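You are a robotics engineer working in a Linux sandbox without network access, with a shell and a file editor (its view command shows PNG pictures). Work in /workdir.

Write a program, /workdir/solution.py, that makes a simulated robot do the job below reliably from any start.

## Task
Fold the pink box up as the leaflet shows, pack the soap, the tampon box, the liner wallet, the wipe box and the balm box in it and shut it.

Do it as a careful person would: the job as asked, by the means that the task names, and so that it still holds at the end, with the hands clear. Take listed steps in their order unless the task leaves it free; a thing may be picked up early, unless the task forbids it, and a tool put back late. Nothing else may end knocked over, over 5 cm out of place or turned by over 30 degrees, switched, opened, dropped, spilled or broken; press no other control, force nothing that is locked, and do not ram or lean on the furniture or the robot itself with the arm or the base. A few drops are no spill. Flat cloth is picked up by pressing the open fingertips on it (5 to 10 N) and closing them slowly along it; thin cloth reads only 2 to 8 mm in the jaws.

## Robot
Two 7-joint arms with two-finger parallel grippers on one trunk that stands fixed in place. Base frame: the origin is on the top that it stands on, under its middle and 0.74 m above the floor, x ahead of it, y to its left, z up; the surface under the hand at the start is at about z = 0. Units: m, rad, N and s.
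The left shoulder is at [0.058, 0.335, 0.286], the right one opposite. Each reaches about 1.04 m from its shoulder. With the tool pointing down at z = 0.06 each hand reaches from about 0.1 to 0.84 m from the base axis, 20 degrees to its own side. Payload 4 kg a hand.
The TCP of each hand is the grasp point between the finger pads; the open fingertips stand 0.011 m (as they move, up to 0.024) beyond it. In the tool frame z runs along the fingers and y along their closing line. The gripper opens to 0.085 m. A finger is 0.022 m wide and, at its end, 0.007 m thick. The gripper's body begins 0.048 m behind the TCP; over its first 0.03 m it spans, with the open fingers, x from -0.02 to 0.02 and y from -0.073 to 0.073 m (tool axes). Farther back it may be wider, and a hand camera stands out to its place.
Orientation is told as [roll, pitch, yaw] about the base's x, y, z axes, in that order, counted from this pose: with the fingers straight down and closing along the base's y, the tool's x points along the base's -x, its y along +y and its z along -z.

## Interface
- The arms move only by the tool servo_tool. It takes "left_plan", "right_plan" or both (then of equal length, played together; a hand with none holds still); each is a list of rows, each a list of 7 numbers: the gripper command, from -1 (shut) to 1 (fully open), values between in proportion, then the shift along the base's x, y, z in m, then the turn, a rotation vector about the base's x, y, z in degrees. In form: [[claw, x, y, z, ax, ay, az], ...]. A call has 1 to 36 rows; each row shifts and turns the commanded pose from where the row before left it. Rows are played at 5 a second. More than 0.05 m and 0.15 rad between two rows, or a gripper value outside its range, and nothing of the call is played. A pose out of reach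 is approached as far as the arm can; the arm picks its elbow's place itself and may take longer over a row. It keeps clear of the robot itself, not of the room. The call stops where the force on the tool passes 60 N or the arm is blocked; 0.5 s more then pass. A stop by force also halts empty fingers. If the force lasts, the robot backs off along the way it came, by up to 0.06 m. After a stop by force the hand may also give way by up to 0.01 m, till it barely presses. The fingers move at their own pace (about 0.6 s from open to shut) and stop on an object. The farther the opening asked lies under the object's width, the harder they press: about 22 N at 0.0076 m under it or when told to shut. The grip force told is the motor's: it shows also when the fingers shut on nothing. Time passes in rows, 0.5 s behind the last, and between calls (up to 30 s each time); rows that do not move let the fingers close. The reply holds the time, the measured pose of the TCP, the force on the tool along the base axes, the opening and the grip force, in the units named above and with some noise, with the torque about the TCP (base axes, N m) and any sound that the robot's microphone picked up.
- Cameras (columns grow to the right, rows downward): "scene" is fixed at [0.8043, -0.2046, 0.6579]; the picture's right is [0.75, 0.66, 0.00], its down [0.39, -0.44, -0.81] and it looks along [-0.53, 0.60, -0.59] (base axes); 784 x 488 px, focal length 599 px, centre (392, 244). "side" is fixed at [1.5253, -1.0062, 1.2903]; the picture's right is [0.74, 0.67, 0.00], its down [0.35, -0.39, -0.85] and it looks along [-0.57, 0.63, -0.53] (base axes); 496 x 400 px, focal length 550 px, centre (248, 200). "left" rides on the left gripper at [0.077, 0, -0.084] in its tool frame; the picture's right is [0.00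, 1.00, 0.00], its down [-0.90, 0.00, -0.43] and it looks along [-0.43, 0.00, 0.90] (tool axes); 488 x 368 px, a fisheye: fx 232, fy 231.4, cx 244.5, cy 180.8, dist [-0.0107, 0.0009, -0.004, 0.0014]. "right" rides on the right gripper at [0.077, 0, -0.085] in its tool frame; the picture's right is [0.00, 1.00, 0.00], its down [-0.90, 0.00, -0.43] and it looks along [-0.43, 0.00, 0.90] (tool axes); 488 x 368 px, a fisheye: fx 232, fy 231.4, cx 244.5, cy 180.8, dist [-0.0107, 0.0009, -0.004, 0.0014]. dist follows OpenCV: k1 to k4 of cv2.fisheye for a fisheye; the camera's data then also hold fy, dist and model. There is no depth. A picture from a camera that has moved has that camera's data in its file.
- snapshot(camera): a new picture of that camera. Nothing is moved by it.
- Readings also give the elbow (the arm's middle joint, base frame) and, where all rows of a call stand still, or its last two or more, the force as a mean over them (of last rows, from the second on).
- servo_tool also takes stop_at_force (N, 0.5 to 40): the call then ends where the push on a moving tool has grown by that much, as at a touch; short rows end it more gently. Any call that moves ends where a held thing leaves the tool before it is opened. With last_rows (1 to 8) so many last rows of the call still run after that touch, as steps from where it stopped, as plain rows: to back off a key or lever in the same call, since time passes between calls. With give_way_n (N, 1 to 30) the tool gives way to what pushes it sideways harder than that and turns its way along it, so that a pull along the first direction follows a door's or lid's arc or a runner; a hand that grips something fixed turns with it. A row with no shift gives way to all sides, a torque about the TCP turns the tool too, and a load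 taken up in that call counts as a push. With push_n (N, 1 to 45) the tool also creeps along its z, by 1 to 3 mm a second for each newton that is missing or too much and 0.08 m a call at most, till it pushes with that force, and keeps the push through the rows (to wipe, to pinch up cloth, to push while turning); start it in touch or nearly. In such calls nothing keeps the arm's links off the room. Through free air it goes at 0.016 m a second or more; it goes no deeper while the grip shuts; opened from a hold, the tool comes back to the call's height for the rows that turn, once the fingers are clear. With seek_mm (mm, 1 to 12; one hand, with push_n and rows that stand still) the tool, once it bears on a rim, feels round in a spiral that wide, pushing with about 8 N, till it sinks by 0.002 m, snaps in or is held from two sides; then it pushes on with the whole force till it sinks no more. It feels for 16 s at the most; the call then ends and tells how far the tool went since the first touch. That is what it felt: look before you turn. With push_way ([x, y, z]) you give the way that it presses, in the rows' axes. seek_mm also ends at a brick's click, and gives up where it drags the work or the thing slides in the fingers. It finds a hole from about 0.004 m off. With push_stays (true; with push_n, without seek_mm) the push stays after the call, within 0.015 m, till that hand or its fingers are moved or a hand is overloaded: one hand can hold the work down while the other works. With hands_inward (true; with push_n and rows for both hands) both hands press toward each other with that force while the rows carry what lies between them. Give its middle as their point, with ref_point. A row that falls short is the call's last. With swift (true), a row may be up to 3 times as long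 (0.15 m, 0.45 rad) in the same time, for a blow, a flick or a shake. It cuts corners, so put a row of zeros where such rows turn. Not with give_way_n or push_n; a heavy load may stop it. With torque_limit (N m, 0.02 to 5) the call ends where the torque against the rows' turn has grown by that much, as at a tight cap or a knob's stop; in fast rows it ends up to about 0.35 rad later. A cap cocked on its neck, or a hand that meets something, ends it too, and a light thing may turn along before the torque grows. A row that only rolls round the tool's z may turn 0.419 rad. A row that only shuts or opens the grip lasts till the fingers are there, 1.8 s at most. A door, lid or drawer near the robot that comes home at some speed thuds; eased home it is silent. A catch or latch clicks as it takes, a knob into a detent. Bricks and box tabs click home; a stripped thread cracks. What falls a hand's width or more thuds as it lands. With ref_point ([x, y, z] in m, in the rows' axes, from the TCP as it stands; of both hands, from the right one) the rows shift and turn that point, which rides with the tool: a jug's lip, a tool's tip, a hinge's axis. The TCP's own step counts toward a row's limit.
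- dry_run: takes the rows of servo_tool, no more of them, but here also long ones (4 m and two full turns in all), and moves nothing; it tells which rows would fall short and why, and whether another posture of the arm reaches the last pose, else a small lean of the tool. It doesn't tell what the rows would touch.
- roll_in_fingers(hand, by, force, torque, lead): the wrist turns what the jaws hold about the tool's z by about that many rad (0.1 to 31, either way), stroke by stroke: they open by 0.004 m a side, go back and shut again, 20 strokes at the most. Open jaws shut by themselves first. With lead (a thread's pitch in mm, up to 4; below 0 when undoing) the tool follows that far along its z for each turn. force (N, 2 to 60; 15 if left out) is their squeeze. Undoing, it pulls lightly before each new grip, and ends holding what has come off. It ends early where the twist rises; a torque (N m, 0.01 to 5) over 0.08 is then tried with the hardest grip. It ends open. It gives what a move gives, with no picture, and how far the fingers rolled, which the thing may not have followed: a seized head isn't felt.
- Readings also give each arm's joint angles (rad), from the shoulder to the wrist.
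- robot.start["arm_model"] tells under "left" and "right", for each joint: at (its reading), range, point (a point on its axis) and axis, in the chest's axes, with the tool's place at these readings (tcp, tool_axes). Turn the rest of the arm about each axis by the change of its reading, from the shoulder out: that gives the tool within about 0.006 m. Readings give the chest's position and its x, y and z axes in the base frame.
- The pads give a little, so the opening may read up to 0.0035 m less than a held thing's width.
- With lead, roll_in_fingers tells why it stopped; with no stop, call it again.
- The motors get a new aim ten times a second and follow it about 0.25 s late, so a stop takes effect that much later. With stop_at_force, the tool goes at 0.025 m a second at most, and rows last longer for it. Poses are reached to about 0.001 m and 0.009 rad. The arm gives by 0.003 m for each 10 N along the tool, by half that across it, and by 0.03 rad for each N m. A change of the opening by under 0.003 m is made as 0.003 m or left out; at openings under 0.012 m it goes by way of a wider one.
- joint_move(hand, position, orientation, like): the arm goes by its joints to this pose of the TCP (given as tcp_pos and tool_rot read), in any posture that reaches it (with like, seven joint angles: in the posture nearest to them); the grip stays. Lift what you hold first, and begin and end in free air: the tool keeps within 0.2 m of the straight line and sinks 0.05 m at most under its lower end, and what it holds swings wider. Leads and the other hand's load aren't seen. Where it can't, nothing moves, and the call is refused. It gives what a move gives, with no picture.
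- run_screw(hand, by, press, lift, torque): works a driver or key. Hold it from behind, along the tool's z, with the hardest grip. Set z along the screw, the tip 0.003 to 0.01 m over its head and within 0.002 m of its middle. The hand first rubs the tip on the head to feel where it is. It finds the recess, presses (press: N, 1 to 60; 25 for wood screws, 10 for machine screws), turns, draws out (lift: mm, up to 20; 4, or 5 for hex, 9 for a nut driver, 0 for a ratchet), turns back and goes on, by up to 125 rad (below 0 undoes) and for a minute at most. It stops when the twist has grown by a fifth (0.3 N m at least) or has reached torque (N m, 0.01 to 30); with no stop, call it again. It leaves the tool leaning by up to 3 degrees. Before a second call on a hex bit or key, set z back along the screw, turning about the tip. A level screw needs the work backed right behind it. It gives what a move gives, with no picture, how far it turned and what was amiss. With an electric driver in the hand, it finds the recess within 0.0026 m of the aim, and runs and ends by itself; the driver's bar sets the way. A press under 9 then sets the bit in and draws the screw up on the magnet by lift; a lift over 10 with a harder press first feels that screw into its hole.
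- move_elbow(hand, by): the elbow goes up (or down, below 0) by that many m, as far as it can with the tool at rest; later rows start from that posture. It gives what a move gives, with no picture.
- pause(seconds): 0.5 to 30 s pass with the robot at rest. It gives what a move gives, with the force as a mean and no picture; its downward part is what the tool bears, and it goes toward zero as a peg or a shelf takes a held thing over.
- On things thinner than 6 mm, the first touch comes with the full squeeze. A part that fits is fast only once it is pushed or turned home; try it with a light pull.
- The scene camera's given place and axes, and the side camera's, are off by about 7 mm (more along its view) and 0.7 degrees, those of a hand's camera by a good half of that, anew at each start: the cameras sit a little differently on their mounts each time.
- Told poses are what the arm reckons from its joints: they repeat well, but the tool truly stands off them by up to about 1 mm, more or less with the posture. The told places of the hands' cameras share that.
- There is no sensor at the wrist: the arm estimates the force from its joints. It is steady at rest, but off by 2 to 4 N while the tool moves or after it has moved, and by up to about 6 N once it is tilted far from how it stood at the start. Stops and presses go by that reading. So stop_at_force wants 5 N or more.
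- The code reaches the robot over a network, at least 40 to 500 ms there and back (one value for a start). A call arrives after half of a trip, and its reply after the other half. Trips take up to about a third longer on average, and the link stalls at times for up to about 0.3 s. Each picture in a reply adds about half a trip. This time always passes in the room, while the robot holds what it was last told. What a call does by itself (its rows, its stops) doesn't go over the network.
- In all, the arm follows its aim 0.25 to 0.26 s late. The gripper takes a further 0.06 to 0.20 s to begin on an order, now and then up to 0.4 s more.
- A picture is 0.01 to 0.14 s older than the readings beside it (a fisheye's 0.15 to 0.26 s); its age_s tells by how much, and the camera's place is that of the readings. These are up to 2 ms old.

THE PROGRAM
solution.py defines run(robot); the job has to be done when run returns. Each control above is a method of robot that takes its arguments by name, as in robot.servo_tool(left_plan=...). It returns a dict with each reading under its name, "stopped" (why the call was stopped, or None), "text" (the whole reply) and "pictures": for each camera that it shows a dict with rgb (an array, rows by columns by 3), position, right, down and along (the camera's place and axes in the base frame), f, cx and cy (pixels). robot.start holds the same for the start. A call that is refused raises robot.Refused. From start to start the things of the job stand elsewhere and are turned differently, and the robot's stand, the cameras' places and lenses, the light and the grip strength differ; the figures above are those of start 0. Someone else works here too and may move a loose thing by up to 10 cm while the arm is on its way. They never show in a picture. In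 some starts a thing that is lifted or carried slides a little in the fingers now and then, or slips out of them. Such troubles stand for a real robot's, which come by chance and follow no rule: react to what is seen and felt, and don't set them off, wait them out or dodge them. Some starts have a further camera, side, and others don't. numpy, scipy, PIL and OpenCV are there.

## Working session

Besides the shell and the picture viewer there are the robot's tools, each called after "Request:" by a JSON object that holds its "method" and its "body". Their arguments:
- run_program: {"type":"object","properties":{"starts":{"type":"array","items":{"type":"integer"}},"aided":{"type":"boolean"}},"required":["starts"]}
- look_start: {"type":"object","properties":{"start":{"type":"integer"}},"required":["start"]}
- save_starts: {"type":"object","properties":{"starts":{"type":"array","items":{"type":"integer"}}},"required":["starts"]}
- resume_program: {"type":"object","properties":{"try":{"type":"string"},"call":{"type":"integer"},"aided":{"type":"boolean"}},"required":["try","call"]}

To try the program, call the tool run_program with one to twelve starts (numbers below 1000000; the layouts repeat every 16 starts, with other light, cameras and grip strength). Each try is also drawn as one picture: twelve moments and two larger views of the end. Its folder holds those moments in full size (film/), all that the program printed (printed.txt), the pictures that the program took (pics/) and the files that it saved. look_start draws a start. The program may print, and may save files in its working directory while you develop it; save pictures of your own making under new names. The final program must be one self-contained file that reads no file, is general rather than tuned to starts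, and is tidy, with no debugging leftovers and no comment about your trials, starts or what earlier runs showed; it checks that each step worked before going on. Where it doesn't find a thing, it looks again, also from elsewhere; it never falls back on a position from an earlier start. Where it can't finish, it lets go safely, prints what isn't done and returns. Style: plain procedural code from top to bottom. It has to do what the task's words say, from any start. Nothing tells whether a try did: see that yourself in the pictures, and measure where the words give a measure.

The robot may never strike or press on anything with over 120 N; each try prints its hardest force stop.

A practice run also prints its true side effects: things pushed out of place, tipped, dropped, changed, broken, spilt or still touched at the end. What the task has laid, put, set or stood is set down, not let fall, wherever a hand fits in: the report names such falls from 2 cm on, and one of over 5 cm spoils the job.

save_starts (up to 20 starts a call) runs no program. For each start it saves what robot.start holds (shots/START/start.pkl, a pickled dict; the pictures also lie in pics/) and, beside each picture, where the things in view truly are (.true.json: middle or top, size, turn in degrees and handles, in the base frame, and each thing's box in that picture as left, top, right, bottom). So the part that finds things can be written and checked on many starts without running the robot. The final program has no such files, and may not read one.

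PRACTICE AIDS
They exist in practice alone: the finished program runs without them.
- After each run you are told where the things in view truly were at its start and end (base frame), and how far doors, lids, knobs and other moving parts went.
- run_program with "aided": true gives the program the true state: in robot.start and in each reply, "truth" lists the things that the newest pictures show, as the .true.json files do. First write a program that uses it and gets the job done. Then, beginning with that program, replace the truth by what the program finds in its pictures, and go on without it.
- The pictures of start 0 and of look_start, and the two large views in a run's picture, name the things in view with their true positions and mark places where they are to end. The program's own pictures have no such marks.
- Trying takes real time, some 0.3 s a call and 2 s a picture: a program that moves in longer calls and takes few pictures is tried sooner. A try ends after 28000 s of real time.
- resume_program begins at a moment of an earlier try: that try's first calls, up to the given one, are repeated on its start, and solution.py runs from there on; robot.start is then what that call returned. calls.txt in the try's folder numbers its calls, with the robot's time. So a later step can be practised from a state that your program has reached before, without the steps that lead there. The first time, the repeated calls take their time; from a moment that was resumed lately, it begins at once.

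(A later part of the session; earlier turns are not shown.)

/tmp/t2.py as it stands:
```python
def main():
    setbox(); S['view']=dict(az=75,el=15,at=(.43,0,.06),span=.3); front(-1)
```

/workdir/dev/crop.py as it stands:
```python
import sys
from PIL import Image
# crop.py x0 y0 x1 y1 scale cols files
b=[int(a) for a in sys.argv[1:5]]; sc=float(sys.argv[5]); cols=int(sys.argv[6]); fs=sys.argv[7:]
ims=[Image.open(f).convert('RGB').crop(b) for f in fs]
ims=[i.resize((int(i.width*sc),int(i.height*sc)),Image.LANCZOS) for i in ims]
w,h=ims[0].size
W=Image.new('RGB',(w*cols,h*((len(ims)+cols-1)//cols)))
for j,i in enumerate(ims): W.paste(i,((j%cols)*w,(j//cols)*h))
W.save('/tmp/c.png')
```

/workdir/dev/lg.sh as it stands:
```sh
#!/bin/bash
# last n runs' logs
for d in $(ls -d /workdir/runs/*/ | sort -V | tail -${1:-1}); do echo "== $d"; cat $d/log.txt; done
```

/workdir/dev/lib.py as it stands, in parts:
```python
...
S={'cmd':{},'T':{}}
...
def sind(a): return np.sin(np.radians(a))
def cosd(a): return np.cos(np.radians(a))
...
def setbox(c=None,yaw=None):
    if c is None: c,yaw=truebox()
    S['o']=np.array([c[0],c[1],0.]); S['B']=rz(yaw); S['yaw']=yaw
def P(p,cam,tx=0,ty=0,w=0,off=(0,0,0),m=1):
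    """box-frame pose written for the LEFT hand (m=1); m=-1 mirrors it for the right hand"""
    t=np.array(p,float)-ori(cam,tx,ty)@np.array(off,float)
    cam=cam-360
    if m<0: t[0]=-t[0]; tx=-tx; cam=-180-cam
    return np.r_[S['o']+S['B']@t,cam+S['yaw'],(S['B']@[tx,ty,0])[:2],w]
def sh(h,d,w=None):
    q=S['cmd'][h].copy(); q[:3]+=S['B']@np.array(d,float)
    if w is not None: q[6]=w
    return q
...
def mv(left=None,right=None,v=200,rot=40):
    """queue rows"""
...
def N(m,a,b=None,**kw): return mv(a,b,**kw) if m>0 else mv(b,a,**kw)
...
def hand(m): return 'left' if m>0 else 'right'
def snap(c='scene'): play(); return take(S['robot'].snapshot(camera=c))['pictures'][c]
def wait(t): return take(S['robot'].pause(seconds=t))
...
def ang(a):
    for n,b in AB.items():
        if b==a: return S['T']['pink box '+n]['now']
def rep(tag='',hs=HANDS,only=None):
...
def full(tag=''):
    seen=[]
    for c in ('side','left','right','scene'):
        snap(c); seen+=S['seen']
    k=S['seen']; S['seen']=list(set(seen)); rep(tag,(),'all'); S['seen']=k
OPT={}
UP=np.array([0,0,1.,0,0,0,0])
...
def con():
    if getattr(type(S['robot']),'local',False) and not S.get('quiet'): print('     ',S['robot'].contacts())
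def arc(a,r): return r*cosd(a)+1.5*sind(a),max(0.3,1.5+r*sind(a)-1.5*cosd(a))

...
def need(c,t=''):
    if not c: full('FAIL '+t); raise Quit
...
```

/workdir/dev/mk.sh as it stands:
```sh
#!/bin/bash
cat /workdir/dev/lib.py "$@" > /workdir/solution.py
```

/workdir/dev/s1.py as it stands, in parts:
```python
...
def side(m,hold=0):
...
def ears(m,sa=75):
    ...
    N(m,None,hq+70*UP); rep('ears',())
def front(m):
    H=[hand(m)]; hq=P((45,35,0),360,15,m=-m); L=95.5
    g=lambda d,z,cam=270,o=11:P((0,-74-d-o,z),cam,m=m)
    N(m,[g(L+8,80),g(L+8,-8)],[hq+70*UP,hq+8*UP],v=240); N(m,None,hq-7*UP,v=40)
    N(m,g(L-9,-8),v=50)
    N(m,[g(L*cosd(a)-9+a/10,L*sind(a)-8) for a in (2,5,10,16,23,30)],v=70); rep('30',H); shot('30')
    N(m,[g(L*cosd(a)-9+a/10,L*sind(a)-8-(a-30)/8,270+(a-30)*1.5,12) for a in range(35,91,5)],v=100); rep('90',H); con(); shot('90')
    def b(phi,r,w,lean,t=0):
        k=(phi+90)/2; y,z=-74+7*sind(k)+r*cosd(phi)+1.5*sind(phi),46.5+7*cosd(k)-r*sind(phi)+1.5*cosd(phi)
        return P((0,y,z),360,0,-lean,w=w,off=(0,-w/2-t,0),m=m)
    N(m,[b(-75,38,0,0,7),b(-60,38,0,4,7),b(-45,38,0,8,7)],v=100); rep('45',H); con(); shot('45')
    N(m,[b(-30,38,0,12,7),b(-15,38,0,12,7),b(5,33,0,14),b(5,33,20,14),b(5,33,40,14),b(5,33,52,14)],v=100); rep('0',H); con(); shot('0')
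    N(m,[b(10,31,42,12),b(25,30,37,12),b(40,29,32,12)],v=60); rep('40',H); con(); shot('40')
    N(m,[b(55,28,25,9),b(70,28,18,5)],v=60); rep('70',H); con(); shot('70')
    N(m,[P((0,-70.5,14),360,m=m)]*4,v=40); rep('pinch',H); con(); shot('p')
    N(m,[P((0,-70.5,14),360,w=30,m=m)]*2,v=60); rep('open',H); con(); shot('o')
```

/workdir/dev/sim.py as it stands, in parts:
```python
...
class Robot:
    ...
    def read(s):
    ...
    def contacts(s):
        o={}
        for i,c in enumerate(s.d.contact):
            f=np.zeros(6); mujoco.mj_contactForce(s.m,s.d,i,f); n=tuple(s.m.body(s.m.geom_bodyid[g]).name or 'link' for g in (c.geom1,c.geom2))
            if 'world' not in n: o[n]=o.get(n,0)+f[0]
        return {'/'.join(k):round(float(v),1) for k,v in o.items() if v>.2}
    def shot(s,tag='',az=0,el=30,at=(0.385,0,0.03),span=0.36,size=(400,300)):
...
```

View /tmp/film.png

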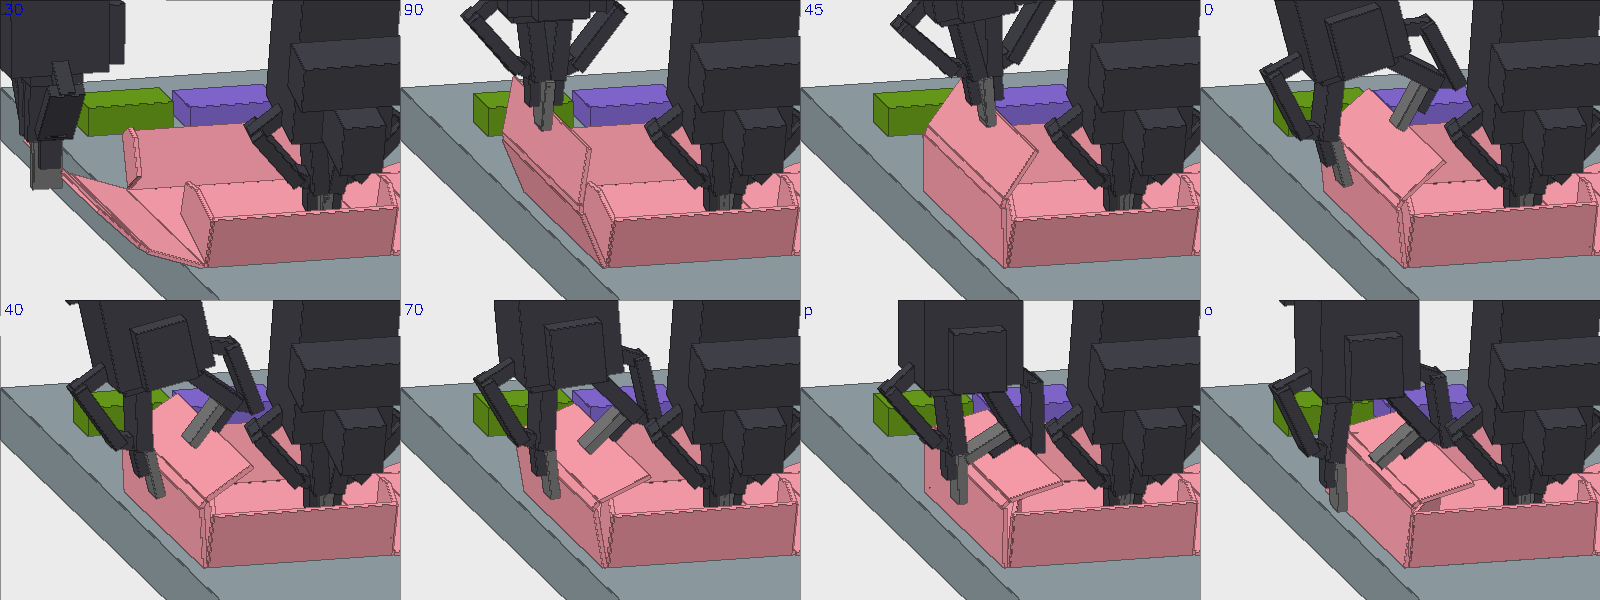

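```bash
cd /workdir && python3 - <<'E'
s=open('/workdir/dev/s1.py').read()
s=s.replace("b(5,33,0,14),b(5,33,20,14),b(5,33,40,14),b(5,33,52,14)],v=100);","b(0,35,0,14),b(18,33,0,14)],v=100); rep('-0',H); con(); N(m,[b(18,33,20,20),b(18,33,38,20),b(18,33,50,20)],v=100);")
s=s.replace("[b(10,31,42,12),b(25,30,37,12),b(40,29,32,12)]","[b(20,32,42,16),b(28,30,37,12),b(40,29,32,12)]")
open('/workdir/dev/s1.py','w').write(s)
E
python3 dev/sim.py dev/s1.py /tmp/t2.py load=ears save=front | cut -c1-260 | tail -12
cat > dev/e3.py <<'E'
def main():
    snap(); setbox()
    g=lambda x,z,m:P((x,0,z),270,w=0,m=m)
    for x,z in ((155,75),(155,30),(119,35),(150,35),(150,75)): mv(g(x,z,1),g(x,z,-1))
    rep('nudged',())
    front(-1)
    mv(sh('left',(0,0,80)),sh('right',(0,0,60)))
    full()
E
dev/mk.sh dev/s1.py dev/e3.py; tail -n 6 runs/014_start4/calls.txt | tr '\n' ';'
```

```text
      {'floor/leftaf': 19.5, 'floor/leftbf': 19.9, 'front wall/left front ear': 22.8, 'front wall/right front ear': 17.0, 'inner wall/left front ear': 14.1, 'inner wall/right front ear': 12.9, 'rightaf/inner wall': 23.5, 'rightbf/inner wall': 9.3}
[5|11s] 0 R(0 -60 37.9)e(-0.3 0.5 2.8)f(-1 1 9)w59 box(1 1 1 y0.1 t0) LS=71 RS=71 LFE=96 RFE=96 LBE=85 FW=80 WT=51 IW=18
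      {'floor/leftaf': 19.8, 'floor/leftbf': 19.8, 'rightaf/inner wall': 7.1}
[6|12s] 40 R(0 -62 34.8)e(-0.2 -1.4 4.4)f(0 -3 15)w46 box(1 1 1 y0.1 t0) LFE=100 RFE=101 FW=85 WT=48 IW=15
      {'floor/leftaf': 19.7, 'floor/leftbf': 19.8, 'front wall/rightbf': 2.9, 'inner wall/left front ear': 1.2, 'inner wall/right front ear': 1.2, 'rightaf/inner wall': 10.0}
[7|13s] 70 R(0 -67 31.5)e(-0.2 -1.7 8.2)f(0 -3 27)w43 box(1 1 1 y0.1 t0) FW=80 WT=52 IW=26
      {'floor/leftaf': 19.5, 'floor/leftbf': 19.9, 'front wall/rightbf': 28.3, 'inner wall/left front ear': 2.5, 'inner wall/right front ear': 2.5, 'rightaf/inner wall': 36.7}
[8|15s] pinch R(0 -76 23.0)e(-0.2 -5.4 9.0)f(0 -11 30)w24 box(1 2 1 y0.0 t0) LS=75 RS=75 LFE=112 RFE=112 FW=89 WT=50 IW=28
      {'floor/leftaf': 19.3, 'floor/leftbf': 20.2, 'front wall/rightbf': 26.0, 'inner wall/left front ear': 3.2, 'inner wall/right front ear': 3.3, 'rightaf/inner wall': 19.6}
[9|16s] open R(0 -77 21.0)e(-0.2 -6.6 5.4)f(0 -13 18)w44 box(1 2 1 y0.0 t0) LFE=124 RFE=124 FW=98 IW=18
      {'floor/leftaf': 19.2, 'floor/leftbf': 20.3, 'front wall/left side': 0.3, 'front wall/left front ear': 30.2, 'front wall/right front ear': 28.9, 'wall top/rightaf': 7.5, 'inner wall/left front ear': 4.3, 'inner wall/right front ear': 4.1, 'rightaf/inner 
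real 4s
83 170.3 s pause;84 171.3 s servo_tool;85 171.4 s snapshot;86 171.5 s snapshot;87 171.6 s snapshot;88 171.8 s snapshot;
```

```bash
cd /workdir && cat > /tmp/t2.py <<'E'
def main():
    R=S['robot']
    for n in ('left side','right side'): R.qmax[R.J.index(n)]=float(OPT.get('q',3.1))
    wait(1)
    setbox(); S['view']=dict(az=75,el=15,at=(.43,0,.06),span=.3); front(-1)
E
python3 dev/sim.py dev/s1.py /tmp/t2.py load=ears save=front | sed "s/'floor.left.f': [0-9.]*, //g" | cut -c1-260
```

```text
[2|6s] 30 R(0 -165 39.6)e(-0.2 -3.4 -0.1)f(0 -7 0)w0 LS=85 RS=85 LFE=83 RFE=85 LBE=84 RBE=86 FW=19 WT=13 IW=11
[3|9s] 90 R(-1 -89 81.3)e(-1.2 -3.1 1.3)f(-2 -6 4)w0 box(0 1 1 y0.1 t0) LFE=87 RFE=87 FW=68 WT=17 IW=15
      {'rightaf/inner wall': 1.6, 'rightbf/inner wall': 4.2}
[4|10s] 45 R(-1 -55 81.9)e(-0.6 -2.3 2.0)f(-1 -5 6)w0 box(0 1 1 y0.1 t0) LFE=91 RFE=91 FW=90
      {'front wall/left front ear': 0.9, 'front wall/right front ear': 0.9, 'rightaf/inner wall': 2.8, 'rightbf/inner wall': 3.4}
[5|11s] 0 R(0 -37 45.3)e(-0.4 -0.1 3.5)f(-1 0 12)w0 box(1 1 1 y0.1 t0) LS=88 RS=88 LFE=95 RFE=95 WT=77 IW=22
      {'wall top/left front ear': 0.5, 'wall top/right front ear': 0.5, 'rightaf/inner wall': 5.0, 'rightbf/inner wall': 5.5}
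[6|12s] 0 R(0 -62 38.1)e(-0.3 -1.0 3.1)f(-1 -2 10)w59 box(1 1 1 y0.1 t0) LS=90 RS=90 LFE=89 RFE=89 FW=36 IW=16
      {'rightbf/inner wall': 8.3}
[7|13s] 40 R(0 -62 33.5)e(-0.2 -1.0 3.2)f(0 -2 10)w46 box(1 1 1 y0.1 t0) LBE=85 FW=47 WT=75
      {'rightbf/inner wall': 8.9}
[8|14s] 70 R(0 -66 25.9)e(-0.2 -0.8 3.5)f(0 -2 12)w36 box(1 1 1 y0.1 t0) FW=49 WT=82 IW=18
      {'rightaf/inner wall': 0.6, 'rightbf/inner wall': 10.5}
[9|16s] pinch R(0 -76 20.9)e(-0.1 -5.7 6.8)f(0 -11 22)w24 box(1 2 1 y0.0 t0) FW=47 WT=88 IW=13
      {'rightaf/inner wall': 24.3, 'rightbf/inner wall': 48.6}
[10|17s] open R(0 -72 19.4)e(-0.1 -1.9 3.7)f(0 -4 12)w45 box(1 2 1 y0.0 t0) FW=36 IW=20
      {'rightbf/inner wall': 11.7}
real 6s
```

```bash
cd /workdir && python3 - <<'E'
s=open('/workdir/dev/s1.py').read()
a=s.index("    N(m,[b(-75"); b=s.index("    N(m,[P((0,-70.5,14),360,m=m)]*4")
s=s[:a]+'''    N(m,[b(-75,38,0,0,7),b(-60,38,0,5,7),b(-45,38,0,10,7)],v=100); rep('-45',H); con(); shot('45')
    N(m,[b(-30,38,0,15,7),b(-14,33,0,17)],v=100); rep('-18',H); con(); shot('-18')
    N(m,[b(-14,33,54,17)],v=40); rep('opened',H); con(); shot('0')
    N(m,[b(-12,33,54,26),b(-8,33,44,26)],v=60); rep('backed',H); con(); shot('0')
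    N(m,[b(5,33,44,26),b(20,32,42,26),b(35,31,38,24),b(45,30,34,22)],v=60); rep('40',H); con(); shot('40')
    N(m,[b(60,29,27,16),b(75,28,18,8)],v=60); rep('70',H); con(); shot('70')
'''+s[b:]
s=s.replace("; shot('o')","")
open('/workdir/dev/s1.py','w').write(s)
E
sed -i "s/if v>.2}/if v>.2 and not (k[0]=='floor' and k[1][-1]=='f')}/" dev/sim.py
python3 dev/sim.py dev/s1.py /tmp/t2.py load=ears save=front | cut -c1-260 | tail -16
```

```text
      {'front wall/left front ear': 0.9, 'front wall/right front ear': 0.9, 'rightaf/inner wall': 2.9, 'rightbf/inner wall': 3.4}
[5|11s] -18 R(0 -40 64.1)e(-0.4 -1.9 2.6)f(-1 -4 9)w0 box(0 1 1 y0.1 t0) LS=86 LFE=93 RFE=92 WT=45 IW=22
      {'front wall/left front ear': 1.4, 'front wall/right front ear': 1.5, 'rightaf/inner wall': 8.4}
[6|12s] opened R(0 -65 55.1)e(-0.3 -1.0 0.5)f(-1 -2 2)w59 box(0 1 1 y0.1 t0) RS=86 FW=67 WT=22 IW=6
      {'rightbf/inner wall': 3.0}
[7|13s] backed R(0 -60 49.5)e(-0.2 -2.2 -0.2)f(0 -4 -1)w54 box(0 1 1 y0.1 t0) LBE=85 FW=71
      {'rightbf/inner wall': 3.4}
[8|14s] 40 R(0 -64 25.8)e(-0.1 -2.3 1.5)f(0 -5 5)w47 box(0 2 1 y0.1 t0) FW=72 WT=18 IW=2
      {'wall top/rightbf': 5.5, 'rightbf/inner wall': 1.1}
[9|15s] 70 R(0 -70 20.8)e(-0.1 -2.7 0.0)f(0 -5 0)w36 box(0 2 1 y0.0 t0) FW=79 WT=17 IW=-0
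      {'wall top/rightbf': 4.7, 'rightbf/inner wall': 2.5}
[10|17s] pinch R(0 -71 17.6)e(-0.1 -0.9 3.3)f(0 -2 11)w27 box(0 2 1 y0.0 t0) FW=89 WT=12 IW=-6
      {'front wall/rightaf': 9.6, 'wall top/rightaf': 7.8, 'wall top/rightbf': 14.4, 'link/inner wall': 1.5, 'rightaf/inner wall': 12.6, 'rightbf/inner wall': 20.8}
[11|18s] open R(0 -73 16.9)e(-0.1 -2.5 1.1)f(0 -5 4)w45 box(0 2 1 y0.0 t0) LS=87 RBE=87 FW=77 WT=14 IW=-1
      {'wall top/rightbf': 5.7}
real 4s
```

```bash
cd /workdir && python3 - <<'E'
s=open('/workdir/dev/s1.py').read()
a=s.index("def front(")
s=s[:a]+'''def front(m):
    H=[hand(m)]; hq=P((50,35,0),360,15,m=-m); L=95.5
    g=lambda d,z:P((55,-74-d,z),270,12,off=(-11,0,0),m=m)
    N(m,[g(L+8,80),g(L+8,-8)],[hq+70*UP,hq+8*UP],v=240); N(m,None,hq-7*UP,v=40)
    N(m,g(L-8,-8),v=50)
    N(m,[g(L*cosd(a)-8+a/10,L*sind(a)-8) for a in (2,5,10,16,23,30)],v=70); rep('30',H); need(ang('FW')>10)
    N(m,[g(L*cosd(a)-8+a/10,L*sind(a)-8-(a-30)/8) for a in range(38,91,10)],v=100); rep('90',H); con(); shot('90')
    def b(phi,r):
        k=(phi+90)*.7
        return g(-7*sind(k)-r*cosd(phi)-1.5*sind(phi),46.5+7*cosd(k)-r*sind(phi)+1.5*cosd(phi))
    N(m,[b(a,33) for a in (-75,-60,-45)],v=100); rep('-45',H); con(); shot('45')
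    N(m,[b(a,35) for a in (-30,-14)],v=100); rep('-18',H); con(); shot('-18')
    m=-m; H=[hand(m)]
    c=lambda y,z,w,l:P((40,y,z),360,0,-l,w=w,off=(0,w/2,0),m=m)
    N(m,[hq+90*UP,c(-82,90,44,24),c(-82,55,44,24)],v=240); rep('over')
    N(m,[c(-82,47,44,24),c(-78,40,44,24),c(-76,32,44,18)],v=40); rep('taken'); con(); shot('taken')
    hq=P((60,30,0),270,15,m=-m)
    N(m,None,[b(-14,35)+12*UP,hq+70*UP,hq+8*UP],v=200); N(m,None,hq-5*UP,v=40)
    N(m,[c(-75,28,41,10),c(-74,24,36,5)],v=30); rep('37',H); con(); shot('37')
    N(m,[c(-74,20,29,0),c(-74,16,20,0)],v=15); rep('70',H); con(); shot('70')
    N(m,[c(-70.5,14,0,0)]*3,v=20); rep('pinch',H); con(); shot('p')
    N(m,[c(-85.5,14,30,0)]*2,v=60); rep('open',H); con(); shot('o')
    N(m,c(-85.5,70,30,0),hq+70*UP)
'''
open('/workdir/dev/s1.py','w').write(s)
E
python3 dev/sim.py dev/s1.py /tmp/t2.py load=ears save=front | cut -c1-260 | tail -16;  python3 dev/sim.py dev/s1.py /tmp/t2.py load=ears mucard=.7 q=2.9 top=.6 | cut -c1-260 | grep -v '{'
```

```text
[4|9s] -45 R(-55 -62 78.7)e(-0.1 -3.2 1.8)f(0 -6 6)w0 box(0 1 1 y-0.3 t0) LFE=91 RFE=91 FW=91 WT=21
      {'front wall/left front ear': 2.1, 'front wall/right front ear': 2.2, 'rightaf/inner wall': 5.7, 'rightbf/inner wall': 1.7}
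[5|10s] -18 R(-55 -49 63.2)e(-0.1 -2.8 2.6)f(0 -6 8)w0 box(0 1 1 y-0.4 t0) LFE=94 RFE=93 WT=48 IW=21
      {'front wall/left front ear': 2.2, 'front wall/right front ear': 2.5, 'rightaf/inner wall': 7.3, 'rightbf/inner wall': 1.5}
[6|12s] over L(40 -61 64.0)e(0.3 0.4 0.2)f(1 1 1)w43 R(-55 -48 63.0)e(-0.1 -1.9 2.4)f(0 -4 8)w0 box(0 2 1 y-0.4 t0) WT=49
[7|13s] taken L(40 -56 40.4)e(0.2 -0.2 0.8)f(0 0 3)w49 R(-55 -47 62.2)e(-0.0 -1.0 1.5)f(0 -2 5)w0 box(0 2 1 y-0.4 t0) LS=86 LBE=85 WT=52 IW=20
      {'leftbf/inner wall': 2.0, 'rightaf/inner wall': 5.7}
[8|17s] 37 L(40 -56 25.6)e(0.2 -0.3 0.2)f(0 -1 1)w34 box(15 232 1 y-16.0 t0) RS=87 FW=39 WT=17 IW=0
      {}
[9|18s] 70 L(40 -64 16.1)e(0.1 0.4 0.2)f(0 1 1)w18 box(15 232 1 y-16.0 t0) RBE=87
      {}
[10|20s] pinch L(40 -70 14.1)e(0.0 0.3 0.1)f(0 1 0)w0 box(15 232 1 y-16.0 t0) LS=87 LFE=92 RFE=92
      {}
[11|21s] open L(40 -70 14.0)e(0.0 0.2 0.2)f(0 0 1)w28 box(15 232 1 y-16.0 t0)
      {}
real 6s
[2|6s] 30 R(-55 -165 39.3)e(-0.3 -2.0 -0.5)f(-1 -4 -2)w0 LS=78 RS=78 LFE=83 RFE=85 LBE=84 RBE=86 FW=16 WT=16 IW=13
[3|8s] 90 R(-55 -92 80.3)e(-0.2 -2.9 0.1)f(0 -6 0)w0 FW=53 WT=44 IW=22
[4|9s] -45 R(-55 -60 77.1)e(-0.1 -0.5 0.2)f(0 -1 1)w0 FW=16 WT=10 IW=-1
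[5|10s] -18 R(-55 -46 60.8)e(-0.1 -0.4 0.2)f(0 -1 1)w0 LS=79 RS=79
[6|12s] over L(40 -61 64.0)e(0.3 0.4 0.2)f(1 1 1)w43 R(-55 -46 60.7)e(-0.0 -0.1 0.0)f(0 0 0)w0 LFE=84 FW=17
[7|13s] taken L(40 -55 38.8)e(0.2 -0.4 0.2)f(0 -1 1)w43 R(-55 -46 60.6)e(-0.0 -0.1 0.0)f(0 0 0)w0 LBE=85
[8|17s] 37 L(40 -56 25.6)e(0.2 -0.3 0.2)f(0 -1 1)w34 box(0 1 1 y-0.3 t0) LS=80 RS=80 RFE=94
[9|18s] 70 L(40 -64 16.1)e(0.1 0.4 0.2)f(0 1 1)w18 box(0 1 1 y-0.3 t0) LFE=85 RBE=87
[10|20s] pinch L(40 -70 14.1)e(0.0 0.3 0.1)f(0 1 0)w0 box(0 1 1 y-0.3 t0)
[11|21s] open L(40 -70 14.0)e(0.0 0.2 0.2)f(0 0 1)w28 box(0 1 1 y-0.3 t0)
real 4s
```

```bash
cd /workdir && cat > dev/e5.py <<'E'
def main():
    setbox(); m=-1; H=['right']; hq=P((70,40,0),360,15,-5,m=-m); L=95.5
    g=lambda d,z:P((55,-74-d,z),270,12,off=(-11,0,0),m=m)
    N(m,[g(L+8,80),g(L+8,8)],[hq+70*UP,hq+8*UP],v=240); N(m,g(L+8,-1),hq-7*UP,v=40); snap()
    N(m,g(L-11,-1),v=50)
    N(m,[g(L-11,z) for z in (3,5.5,8,11)],v=60); rep('7',H)
    for a in (15,30,45,60,75):
        N(m,g(L*cosd(a)-12,L*sind(a)-a/5),v=40); rep(str(a),H)
    N(m,[g(60,60),g(100,30),g(100,3)]); rep('rel',H)
    f=lambda a,r:g(*arc(a,r))
    N(m,[g(70,8),g(50,20),g(30,30),f(70,38),f(90,38)],v=100)
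    for t in (0,3,8,25):
        N(m,[f(110,36),f(130,36),f(145,36)],v=100); rep('in',H)
        if t: wait(t); rep('held',H)
        N(m,[f(110,36),f(90,38),g(45,35)]); rep('rel %s'%t,H); N(m,f(90,38))
    N(m,[g(45,35),g(60,130)])
    c=lambda x,z:P((x,10,z),270,-8,w=50,off=(0,25,0),m=m)
    N(m,[c(80,130),c(80,8)],hq+150*UP+[0,100,0,0,0,0,0]); snap('right'); rep('free',H)
    N(m,c(80,-2),v=30); rep('press',H); snap('right')
    N(m,c(60,-2),v=30); rep('drag',H); snap('right')
    N(m,c(60,30))
E
dev/mk.sh dev/e5.py
```

```text
(no output)
```

Request:
{"method": "run_program", "body": {"starts": [9], "aided": true}}

```text
start 9: the program ran to its end; ended at 75 s after 27 calls; force stops 0; side effects: none; picture: runs/015_start9/film.png
truly, at the start (base frame, m): pink box middle [0.316, 0.311, 0.002], turned 90.0 degrees; soap middle [0.42, 0.067, 0.011], turned -83.0 degrees; pink box inside top [0.315, 0.311, 0.003], turned 90.0 degrees; tampon box middle [0.315, -0.046, 0.013], turned -27.0 degrees; liner wallet middle [0.254, -0.179, 0.009], turned -20.0 degrees; wipe box middle [0.26, 0.591, 0.01], turned -78.0 degrees; balm box middle [0.429, 0.555, 0.011], turned 118.0 degrees; pink box right front ear middle [0.416, 0.444, 0.002], turned to -0.0 degrees (shut 90.0, open 0.0); pink box right side middle [0.317, 0.445, 0.002], turned to 0.0 degrees (shut 90.0, open 0.0); pink box left front ear middle [0.415, 0.176, 0.002], turned to -0.0 degrees (shut 90.0, open 0.0); pink box left side middle [0.315, 0.177, 0.002], turned to 0.0 degrees (shut 90.0, open 0.0); pink box wall top middle [0.439, 0.31, 0.002], turned to -0.0 degrees (shut 90.0, open 0.0); pink box front wall middle [0.413, 0.31, 0.002], turned to -0.0 degrees (shut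 90.0, open 0.0); pink box inner wall middle [0.464, 0.31, 0.002], turned to 0.0 degrees (shut 90.0, open 0.0); pink box left back ear middle [0.219, 0.177, 0.002], turned to 0.0 degrees (shut 90.0, open 0.0); pink box right back ear middle [0.221, 0.445, 0.002], turned to 0.0 degrees (shut 90.0, open 0.0)
truly, at the end (base frame, m): pink box middle [0.313, 0.318, 0.002], turned 89.0 degrees; soap middle [0.42, 0.067, 0.011], turned -83.0 degrees; pink box inside top [0.312, 0.318, 0.003], turned 89.0 degrees; tampon box middle [0.315, -0.046, 0.013], turned -27.0 degrees; liner wallet middle [0.254, -0.179, 0.009], turned -20.0 degrees; wipe box middle [0.26, 0.591, 0.01], turned -78.0 degrees; balm box middle [0.429, 0.555, 0.011], turned 118.0 degrees; pink box left side middle [0.31, 0.183, 0.002], turned to 0.0 degrees (shut 90.0, open 0.0); pink box left back ear middle [0.214, 0.186, 0.002], turned to 0.1 degrees (shut 90.0, open 0.0); pink box left front ear middle [0.409, 0.181, 0.002], turned to 0.0 degrees (shut 90.0, open 0.0); pink box back wall middle [0.217, 0.32, 0.002], turned to -0.0 degrees (shut 90.0, open 0.0); pink box front wall middle [0.41, 0.315, 0.002], turned to 0.0 degrees (shut 90.0, open 0.0); pink box wall top middle [0.436, 0.314, 0.002], turned to 1.9 degrees (shut 90.0, open 0.0); pink box right side middle [0.317, 0.452, 0.002], turned to 0.3 degrees (shut 90.0, open 0.0); pink box right back ear middle [0.221, 0.454, 0.002], turned to 0.7 degrees (shut 90.0, open 0.0); pink box inner wall middle [0.461, 0.314, 0.002], turned to -1.4 degrees (shut 90.0, open 0.0)
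truly, parts that move: pink box right front ear turns from 90 (shut) to 0 (open) degrees: -0 at the start, -0 to -0 on the way, -0 at the end; pink box right side turns from 90 (shut) to 0 (open) degrees: 0 at the start, 0 to 0.3 on the way, 0.3 at the end; pink box left front ear turns from 90 (shut) to 0 (open) degrees: -0 at the start, -0 to -0 on the way, 0 at the end; pink box left side turns from 90 (shut) to 0 (open) degrees: 0 at the start, 0 to 0 on the way, 0 at the end; pink box wall top turns from 90 (shut) to 0 (open) degrees: -0 at the start, -0 to 14.8 on the way, 1.9 at the end; pink box front wall turns from 90 (shut) to 0 (open) degrees: -0 at the start, -0 to 12.8 on the way, 0 at the end; pink box inner wall turns from 90 (shut) to 0 (open) degrees: 0 at the start, -1.6 to 13.8 on the way, -1.4 at the end; pink box left back ear turns from 90 (shut) to 0 (open) degrees: 0 at the start, 0 to 0.1 on the way, 0.1 at the end
```

```bash
cd /workdir && dev/lg.sh; python3 dev/crop.py 90 190 400 368 1.3 3 $(ls runs/015*/pics/*right.png | tail -3)
```

```text
== /workdir/runs/015_start9/
[3|8s] 7 R(-60 -178 11.3)e(-5.1 -8.6 0.3)f(-5 -8 -1)w0 box(-1 2 2 y-1.2 t0) FW=4 WT=3 IW=2
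[4|10s] 15 R(-60 -176 23.1)e(-5.3 -10.0 1.4)f(-4 -10 2)w0 box(-1 2 2 y-1.3 t0) FW=6 WT=7 IW=6
[5|11s] 30 R(-60 -166 44.5)e(-5.2 -9.8 2.8)f(-5 -9 3)w0 box(-1 2 2 y-1.3 t0) FW=13 WT=15 IW=14
[6|12s] 45 R(-55 -140 58.4)e(-0.3 0.7 -0.1)f(-1 0 0)w0 box(-1 2 2 y-1.3 t0) FW=0 WT=2 IW=-2
[7|13s] 60 R(-56 -120 71.1)e(-0.8 0.8 0.4)f(-2 1 1)w0 box(-1 2 2 y-1.3 t0)
[8|14s] 75 R(-55 -97 78.4)e(-0.2 0.5 1.2)f(-2 1 0)w0 box(-1 2 2 y-1.3 t0)
[9|16s] rel R(-55 -185 3.7)e(-0.4 0.2 0.7)f(0 0 1)w0 box(-1 2 2 y-1.3 t0)
[10|19s] in R(-54 -55 24.2)e(0.6 1.0 0.8)f(0 0 2)w0 box(-1 2 2 y-1.4 t0)
[11|20s] rel 0 R(-55 -129 35.5)e(0.4 1.2 0.5)f(-1 1 0)w0 box(-1 2 2 y-1.3 t0)
[12|22s] in R(-55 -55 24.4)e(-0.1 1.3 1.0)f(-1 1 1)w0 box(-1 2 2 y-1.4 t0)
[13|26s] held R(-55 -55 24.1)e(-0.1 1.0 0.7)f(-1 0 0)w0 box(-2 2 2 y-1.2 t0)
[14|27s] rel 3 R(-55 -130 35.7)e(-0.2 0.4 0.7)f(-1 1 0)w0 box(-2 2 2 y-1.2 t0)
[15|29s] in R(-55 -56 24.0)e(0.2 0.8 0.6)f(-1 0 2)w0 box(-2 2 2 y-1.2 t0)
[16|38s] held R(-55 -56 23.9)e(0.1 0.4 0.5)f(-1 0 2)w0 box(-2 2 2 y-1.2 t0)
[17|39s] rel 8 R(-55 -129 34.9)e(-0.2 1.4 -0.1)f(-1 2 0)w0 box(-2 2 2 y-1.2 t0)
[18|41s] in R(-55 -55 24.0)e(0.2 1.4 0.6)f(-1 0 1)w0 box(-2 2 2 y-1.2 t0)
[19|66s] held R(-55 -56 24.4)e(0.1 0.7 1.0)f(-1 0 1)w0 box(-2 2 2 y-1.2 t0)
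[20|68s] rel 25 R(-56 -129 35.6)e(-0.6 1.4 0.6)f(-1 1 0)w0 box(-2 2 2 y-1.2 t0)
[22|72s] free R(-105 11 12.4)e(-0.1 0.9 0.8)f(-1 1 0)w51 box(2 2 2 y-1.3 t0)
[23|73s] press R(-103 11 5.8)e(1.8 1.4 4.1)f(-1 1 6)w51 box(2 2 2 y-1.4 t0)
[25|74s] drag R(-85 11 3.3)e(0.0 1.5 1.4)f(-1 1 2)w52 box(7 3 2 y-1.1 t0)
```

View /tmp/c.png

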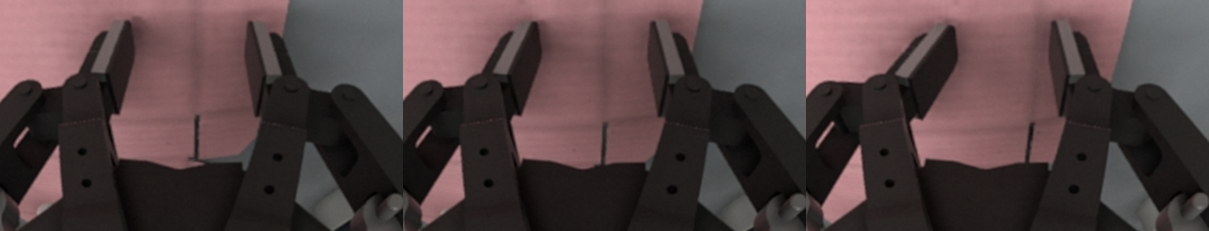

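```bash
cd /workdir
python3 - <<'E'
s=open('/workdir/dev/s1.py').read()
a=s.index("def front(")
s=s[:a]+'''def front(m):
    H=[hand(m)]; hq=P((55,35,0),360,15,m=-m); L=95.5
    g=lambda y,z,o=-11,l=0:P((40,y-74,z),270,0,l,off=(o,0,0),m=m)
    N(m,[g(-L-8,80),g(-L-8,-16)],[hq+70*UP,hq+8*UP],v=240); N(m,None,hq-7*UP,v=40)
    N(m,g(8-L,-16),v=50)
    def tip(a,c,r):
        y=-45*cosd(a)-7*cosd(a+c*.55)-r*cosd(a+c)-1.5*sind(a+c)
        return y,1.5+45*sind(a)+7*sind(a+c*.55)+r*sind(a+c)-1.5*cosd(a+c)
    def e(a,c,ov):
        y,z=tip(a,c,43.5); return g(y+ov,z-16)
    N(m,[e(2,3,8),e(4,6,8),e(8,14,7),e(14,22,6),e(24,28,5)],v=70); rep('30',H); need(ang('FW')>10)
    N(m,[e(36,30,4),e(48,30,3),e(60,30,3)],v=100); rep('60',H); con(); shot('60')
    N(m,[g(*tip(a,c,r)) for a,c,r in ((78,30,26),(92,35,26))],v=100); rep('90',H); con(); shot('90'); need(ang('FW')>60)
    N(m,[g(*tip(92,c,r)) for c,r in ((50,28),(65,31))],v=60); rep('-25',H); con(); shot('-25')
    N(m,[g(*tip(92,c,r)) for c,r in ((80,34),(94,36))],v=60); rep('0',H); con(); shot('0')
    for c,r,l in ((110,19,0),(125,24,3),(140,28,6),(155,31,9),(170,32,12),(185,32,12),(200,32,12)):
        N(m,g(*tip(92,c,r),11,l),v=40); rep(str(c),H); con(); c%2 or shot(str(c))
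    N(m,[g(25,16,11,12)]); rep('off',H)
    N(m,g(25,70,11,12),hq+70*UP)
'''
open('/workdir/dev/s1.py','w').write(s)
E
python3 dev/sim.py dev/s1.py /tmp/t2.py load=ears save=front top=.5 | cut -c1-260 | grep -v '{';  python3 dev/sim.py dev/s1.py /tmp/t2.py load=ears mucard=.7 q=2.9 top=.7 | cut -c1-260 | grep -v '{'
```

```text
[2|7s] 30 R(-40 -156 41.1)e(-0.3 -2.0 -0.5)f(-1 -4 -2)w0 LS=85 RS=85 LFE=83 RFE=85 LBE=84 RBE=86 FW=19 WT=21 IW=18
[3|8s] 60 R(-40 -110 74.2)e(-0.2 -2.8 -0.6)f(0 -6 -2)w0 FW=38 WT=47 IW=22
[4|9s] 90 R(-40 -67 74.9)e(-0.1 -0.5 0.2)f(0 -1 1)w0 FW=10 WT=20 IW=0
[8|9s] FAIL  LS=86 RS=86 LFE=84 RFE=86 LBE=85 RBE=86 FW=10 WT=20 IW=0 BW=0 LID=0 LW=0 RW=0 FL=-0
real 2s
[2|7s] 30 R(-40 -157 41.1)e(-0.3 -2.4 -0.5)f(-1 -5 -2)w0 LS=78 RS=78 LFE=83 RFE=85 LBE=84 RBE=86 FW=22 WT=18 IW=16
[3|8s] 60 R(-40 -111 74.9)e(-0.2 -3.2 0.2)f(0 -6 1)w0 FW=56 WT=20 IW=17
[4|9s] 90 R(-40 -69 76.2)e(-0.1 -2.6 1.6)f(0 -5 5)w0 box(0 1 1 y-0.2 t0) LFE=88 RFE=88 FW=84 WT=24 IW=20
[5|10s] -25 R(-40 -54 67.4)e(-0.1 -2.7 1.9)f(0 -5 6)w0 box(0 1 1 y-0.3 t0) LS=79 RS=79 LFE=98 RFE=97 FW=92 WT=37 IW=21
[6|11s] 0 R(-40 -46 51.8)e(-0.1 -4.1 3.5)f(0 -8 11)w0 box(0 1 1 y-0.3 t0) LS=81 RS=81 LFE=100 RFE=100 WT=47 IW=41
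[7|11s] 110 R(-40 -44 50.4)e(-0.1 -6.1 6.5)f(0 -12 21)w0 box(0 2 1 y-0.3 t0) LS=82 RS=82 LFE=101 RFE=101 WT=53 IW=38
[8|12s] 125 R(-40 -41 45.7)e(-0.1 -5.5 10.7)f(0 -11 35)w0 box(0 2 1 y-0.4 t0) LS=85 RS=85 WT=62 IW=43
[9|13s] 140 R(-40 -36 28.7)e(-0.1 0.2 3.1)f(0 0 10)w0 box(0 2 1 y-0.4 t0) LS=88 RS=88 LFE=89 RFE=89 LBE=85 FW=86 WT=82 IW=55
[10|14s] 155 R(-40 -39 19.9)e(-0.0 2.2 2.7)f(0 4 9)w0 box(0 2 1 y-0.4 t0) FW=87 WT=90 IW=60
[11|14s] 170 R(-40 -45 14.1)e(-0.0 3.6 2.1)f(0 7 7)w0 box(0 2 1 y-0.4 t0) LS=90 RS=90 WT=94 IW=70
  !! sound: click
[12|15s] 185 R(-40 -53 11.7)e(-0.0 3.8 1.1)f(0 8 4)w0 box(0 1 1 y-0.3 t0) FW=88 WT=92 IW=88
[13|16s] 200 R(-40 -57 11.5)e(0.5 8.9 0.2)f(1 18 1)w0 IW=90
[14|17s] off R(-40 -39 13.5)e(0.3 -0.6 -0.2)f(1 -1 -1)w0 FW=87 WT=81 IW=80
real 4s
```

```bash
cd /workdir && python3 - <<'E'
s=open('/workdir/dev/s1.py').read()
s=s.replace("g(-L-8,-16)","g(-L-8,-24)").replace("g(8-L,-16)","g(8-L,-24)").replace("z-16)","z-24)")
s=s.replace("((78,30,26),(92,35,26))","((72,35,17),(92,35,19))").replace("((50,28),(65,31))","((50,23),(65,28))").replace("((80,34),(94,36))","((80,32),(94,35))").replace("(110,19,0),(125,24,3),(140,28,6)","(105,21,0),(120,27,3),(140,30,6)")
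open('/workdir/dev/s1.py','w').write(s)
E
python3 dev/sim.py dev/s1.py /tmp/t2.py load=ears  top=.55 | cut -c1-260 | grep -v '{';  python3 dev/sim.py dev/s1.py /tmp/t2.py load=ears mucard=.3 q=2.9 top=1 save=front| cut -c1-260 | grep -v '{'
```

```text
[2|7s] 30 R(-40 -157 33.1)e(-0.3 -2.0 -0.5)f(-1 -4 -2)w0 LS=85 RS=85 LFE=83 RFE=85 LBE=84 RBE=86 FW=19 WT=20 IW=17
[3|8s] 60 R(-40 -112 67.2)e(-0.2 -3.8 0.4)f(0 -8 1)w0 FW=51 WT=26 IW=21
[4|9s] 90 R(-40 -74 69.5)e(-0.1 -3.1 0.4)f(0 -6 1)w0 box(0 1 1 y-0.3 t0) LFE=88 RFE=88 FW=77 WT=39
[5|10s] -25 R(-40 -57 65.5)e(-0.1 -3.2 1.2)f(0 -6 4)w0 box(0 1 1 y-0.3 t0) LFE=92 RFE=92 FW=90
[6|11s] 0 R(-40 -45 50.2)e(-0.0 -2.4 1.7)f(0 -5 6)w0 box(0 1 1 y-0.3 t0) LS=87 RS=87 LFE=96 RFE=95 WT=68
[7|11s] 105 R(-40 -39 48.3)e(-0.0 -3.6 3.1)f(0 -7 10)w0 box(0 2 1 y-0.4 t0) WT=73
[8|12s] 120 R(-40 -33 38.1)e(-0.0 -1.5 2.6)f(0 -3 9)w0 box(0 2 1 y-0.4 t0) LS=90 RS=90 LFE=94 RFE=93 WT=91
[9|13s] 140 R(-40 -34 26.8)e(-0.0 0.6 2.8)f(0 1 9)w0 box(0 2 1 y-0.4 t0) LFE=90 RFE=90 FW=89 WT=98 IW=36
[10|14s] 155 R(-40 -39 19.6)e(-0.0 2.0 2.4)f(0 4 8)w0 box(0 2 1 y-0.4 t0) LBE=85 FW=88 IW=52
[11|15s] 170 R(-40 -46 14.0)e(-0.0 3.0 1.9)f(0 6 6)w0 box(0 1 1 y-0.3 t0) IW=67
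  !! sound: click
[12|15s] 185 R(-40 -54 11.7)e(-0.0 3.2 1.2)f(0 6 4)w0 box(0 1 1 y-0.3 t0) WT=93 IW=88
[13|16s] 200 R(-39 -57 11.5)e(0.5 8.7 0.2)f(1 17 1)w0 IW=90
[14|17s] off R(-40 -39 13.5)e(0.3 -0.6 -0.2)f(1 -1 -1)w0 WT=83 IW=82
real 4s
[2|7s] 30 R(-40 -158 33.3)e(-0.3 -3.1 -0.3)f(-1 -6 -1)w0 LS=78 RS=79 LFE=83 RFE=85 LBE=84 RBE=86 FW=24 WT=15 IW=13
[3|8s] 60 R(-40 -110 66.9)e(-0.2 -2.8 0.1)f(0 -6 0)w0 box(0 1 1 y-0.2 t0) FW=59
[4|9s] 90 R(-40 -74 70.3)e(-0.1 -3.4 1.2)f(0 -7 4)w0 box(0 1 1 y-0.3 t0) LFE=93 RFE=93 FW=91 WT=14 IW=11
[5|10s] -25 R(-40 -59 65.9)e(-0.1 -4.6 1.5)f(0 -9 5)w0 box(0 2 1 y-0.4 t0) LS=70 RS=70 LFE=117 RFE=117 FW=100 WT=20 IW=15
[6|11s] 0 R(-40 -47 54.1)e(-0.1 -4.4 5.7)f(0 -9 19)w0 box(0 2 1 y-0.4 t0) LS=67 RS=67 LFE=140 RFE=140 FW=104 WT=43 IW=20
[7|11s] 105 R(-40 -39 48.8)e(-0.1 -3.9 3.5)f(0 -8 12)w0 box(0 2 1 y-0.4 t0) LS=57 RS=57 LFE=150 RFE=150 FW=111 WT=45 IW=18
[8|12s] 120 R(-40 -30 41.1)e(-0.0 0.8 5.6)f(0 2 18)w0 box(0 2 1 y-0.5 t0) LS=43 RS=43 LFE=151 RFE=151 FW=122 WT=48 IW=14
[9|13s] 140 R(-40 -27 35.9)e(0.0 8.3 12.0)f(0 17 40)w0 box(0 2 1 y-0.4 t0) LS=37 RS=37 LFE=154 RFE=154 FW=128 WT=55 IW=4
[10|14s] 155 R(-40 -27 33.6)e(0.1 14.5 16.4)f(0 29 54)w0 LS=36 RS=36 LFE=156 RFE=156 LBE=85 FW=129 WT=60 IW=0
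[11|15s] 170 R(-40 -30 29.4)e(0.1 18.9 17.4)f(0 38 57)w0 LFE=170 RFE=170 FW=127 WT=98 IW=-5
[12|15s] 185 R(-40 -39 31.9)e(0.2 18.4 21.3)f(0 37 70)w0 LS=50 RS=50 LFE=171 RFE=171 FW=115 WT=121 IW=-7
[13|16s] 200 R(-40 -64 15.4)e(0.2 1.8 4.1)f(0 4 13)w0 box(0 -1 1 y0.1 t0) LS=72 RS=72 LFE=151 RFE=151 FW=53 WT=147 IW=20
[14|17s] off R(-40 -39 14.0)e(0.1 -0.6 0.3)f(0 -1 1)w0 box(0 -1 1 y0.1 t0) LS=74 RS=74 LFE=82 RFE=82 FW=60 WT=73 IW=-0
real 5s
```

```bash
cd /workdir && python3 - <<'E'
s=open('/workdir/dev/s1.py').read()
s=s.replace("((72,35,17),(92,35,19))","((74,32,21),(90,35,24))")
s=s.replace("[g(*tip(92,c,r)) for c,r in ((50,23),(65,28))]","[g(*tip(90,c,r),-11,l) for c,r,l in ((50,25,3),(65,27,6))]")
s=s.replace("[g(*tip(92,c,r)) for c,r in ((80,32),(94,35))]","[g(*tip(90,c,r),-11,l) for c,r,l in ((80,29,9),(94,32,12),(106,36,12))]")
s=s.replace("(105,21,0),(120,27,3),(140,30,6),(155,31,9)","(120,21,12),(140,28,12),(155,31,12)")
s+='''
def crease(t):
    f=lambda a,r,m:P((111.5+arc(a,r)[0],0,arc(a,r)[1]),360,off=(-11,0,0),m=m)
    mv(*[[f(40,55,m)+45*UP,f(40,50,m)] for m in (1,-1)],v=240)
    mv(*[[f(a,33,m) for a in (60,80,100,115,130,140,150)] for m in (1,-1)],v=70); rep('crease')
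    wait(t); rep('held')
    mv(*[[f(120,36,m),f(90,38,m),f(62,44,m),f(62,44,m)+40*UP] for m in (1,-1)],v=100); rep('rel',())
'''
open('/workdir/dev/s1.py','w').write(s)
E
python3 dev/sim.py dev/s1.py /tmp/t2.py load=ears mucard=.3 q=3.0 top=1 save=front| cut -c1-260 | grep -v '{' | tail -11
cat > dev/e3.py <<'E'
def main():
    snap(); setbox()
    side(1); setbox(); crease(20); setbox()
    ears(1,85); ears(-1,85); snap(); setbox()
    g=lambda x,z,m:P((x,0,z),270,w=0,m=m)
    for x,z in ((145,75),(145,30),(119,35),(145,35),(145,75)): mv(g(x,z,1),g(x,z,-1))
    full('nudged'); setbox()
    front(-1)
    full()
E
dev/mk.sh dev/s1.py dev/e3.py
```

```text
[5|10s] -25 R(-40 -62 68.5)e(-0.1 -5.1 2.4)f(0 -10 8)w0 box(0 2 1 y-0.4 t0) LFE=106 RFE=106 FW=92 WT=28 IW=18
[6|11s] 0 R(-40 -51 50.9)e(-0.1 -6.8 6.9)f(0 -14 23)w0 box(0 2 1 y-0.4 t0) LS=84 RS=84 LFE=108 RFE=108 WT=61 IW=31
[7|12s] 120 R(-40 -42 43.8)e(-0.1 -5.2 6.8)f(0 -10 22)w0 box(0 2 1 y-0.5 t0) LS=89 RS=89 LFE=104 RFE=104 FW=91 WT=74 IW=28
[8|12s] 140 R(-40 -36 29.4)e(-0.1 0.2 5.0)f(0 0 16)w0 box(0 2 1 y-0.5 t0) LS=90 RS=90 LFE=92 RFE=92 WT=98 IW=33
[9|13s] 155 R(-40 -38 21.0)e(-0.0 3.0 4.4)f(0 6 15)w0 box(0 2 1 y-0.5 t0) LFE=90 RFE=90 LBE=85 WT=100 IW=47
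[10|14s] 170 R(-40 -44 15.6)e(-0.0 4.6 3.6)f(0 9 12)w0 box(0 2 1 y-0.5 t0) FW=89 IW=62
[11|15s] 185 R(-40 -51 12.9)e(-0.0 6.6 2.3)f(0 13 8)w0 box(0 2 1 y-0.4 t0) WT=98 IW=76
  !! sound: click
[12|16s] 200 R(-40 -56 12.2)e(0.4 9.2 1.0)f(1 18 3)w0 WT=93 IW=89
[13|16s] off R(-40 -39 13.8)e(0.3 -0.6 0.1)f(1 -1 0)w0 FW=87 WT=79 IW=77
real 8s
```

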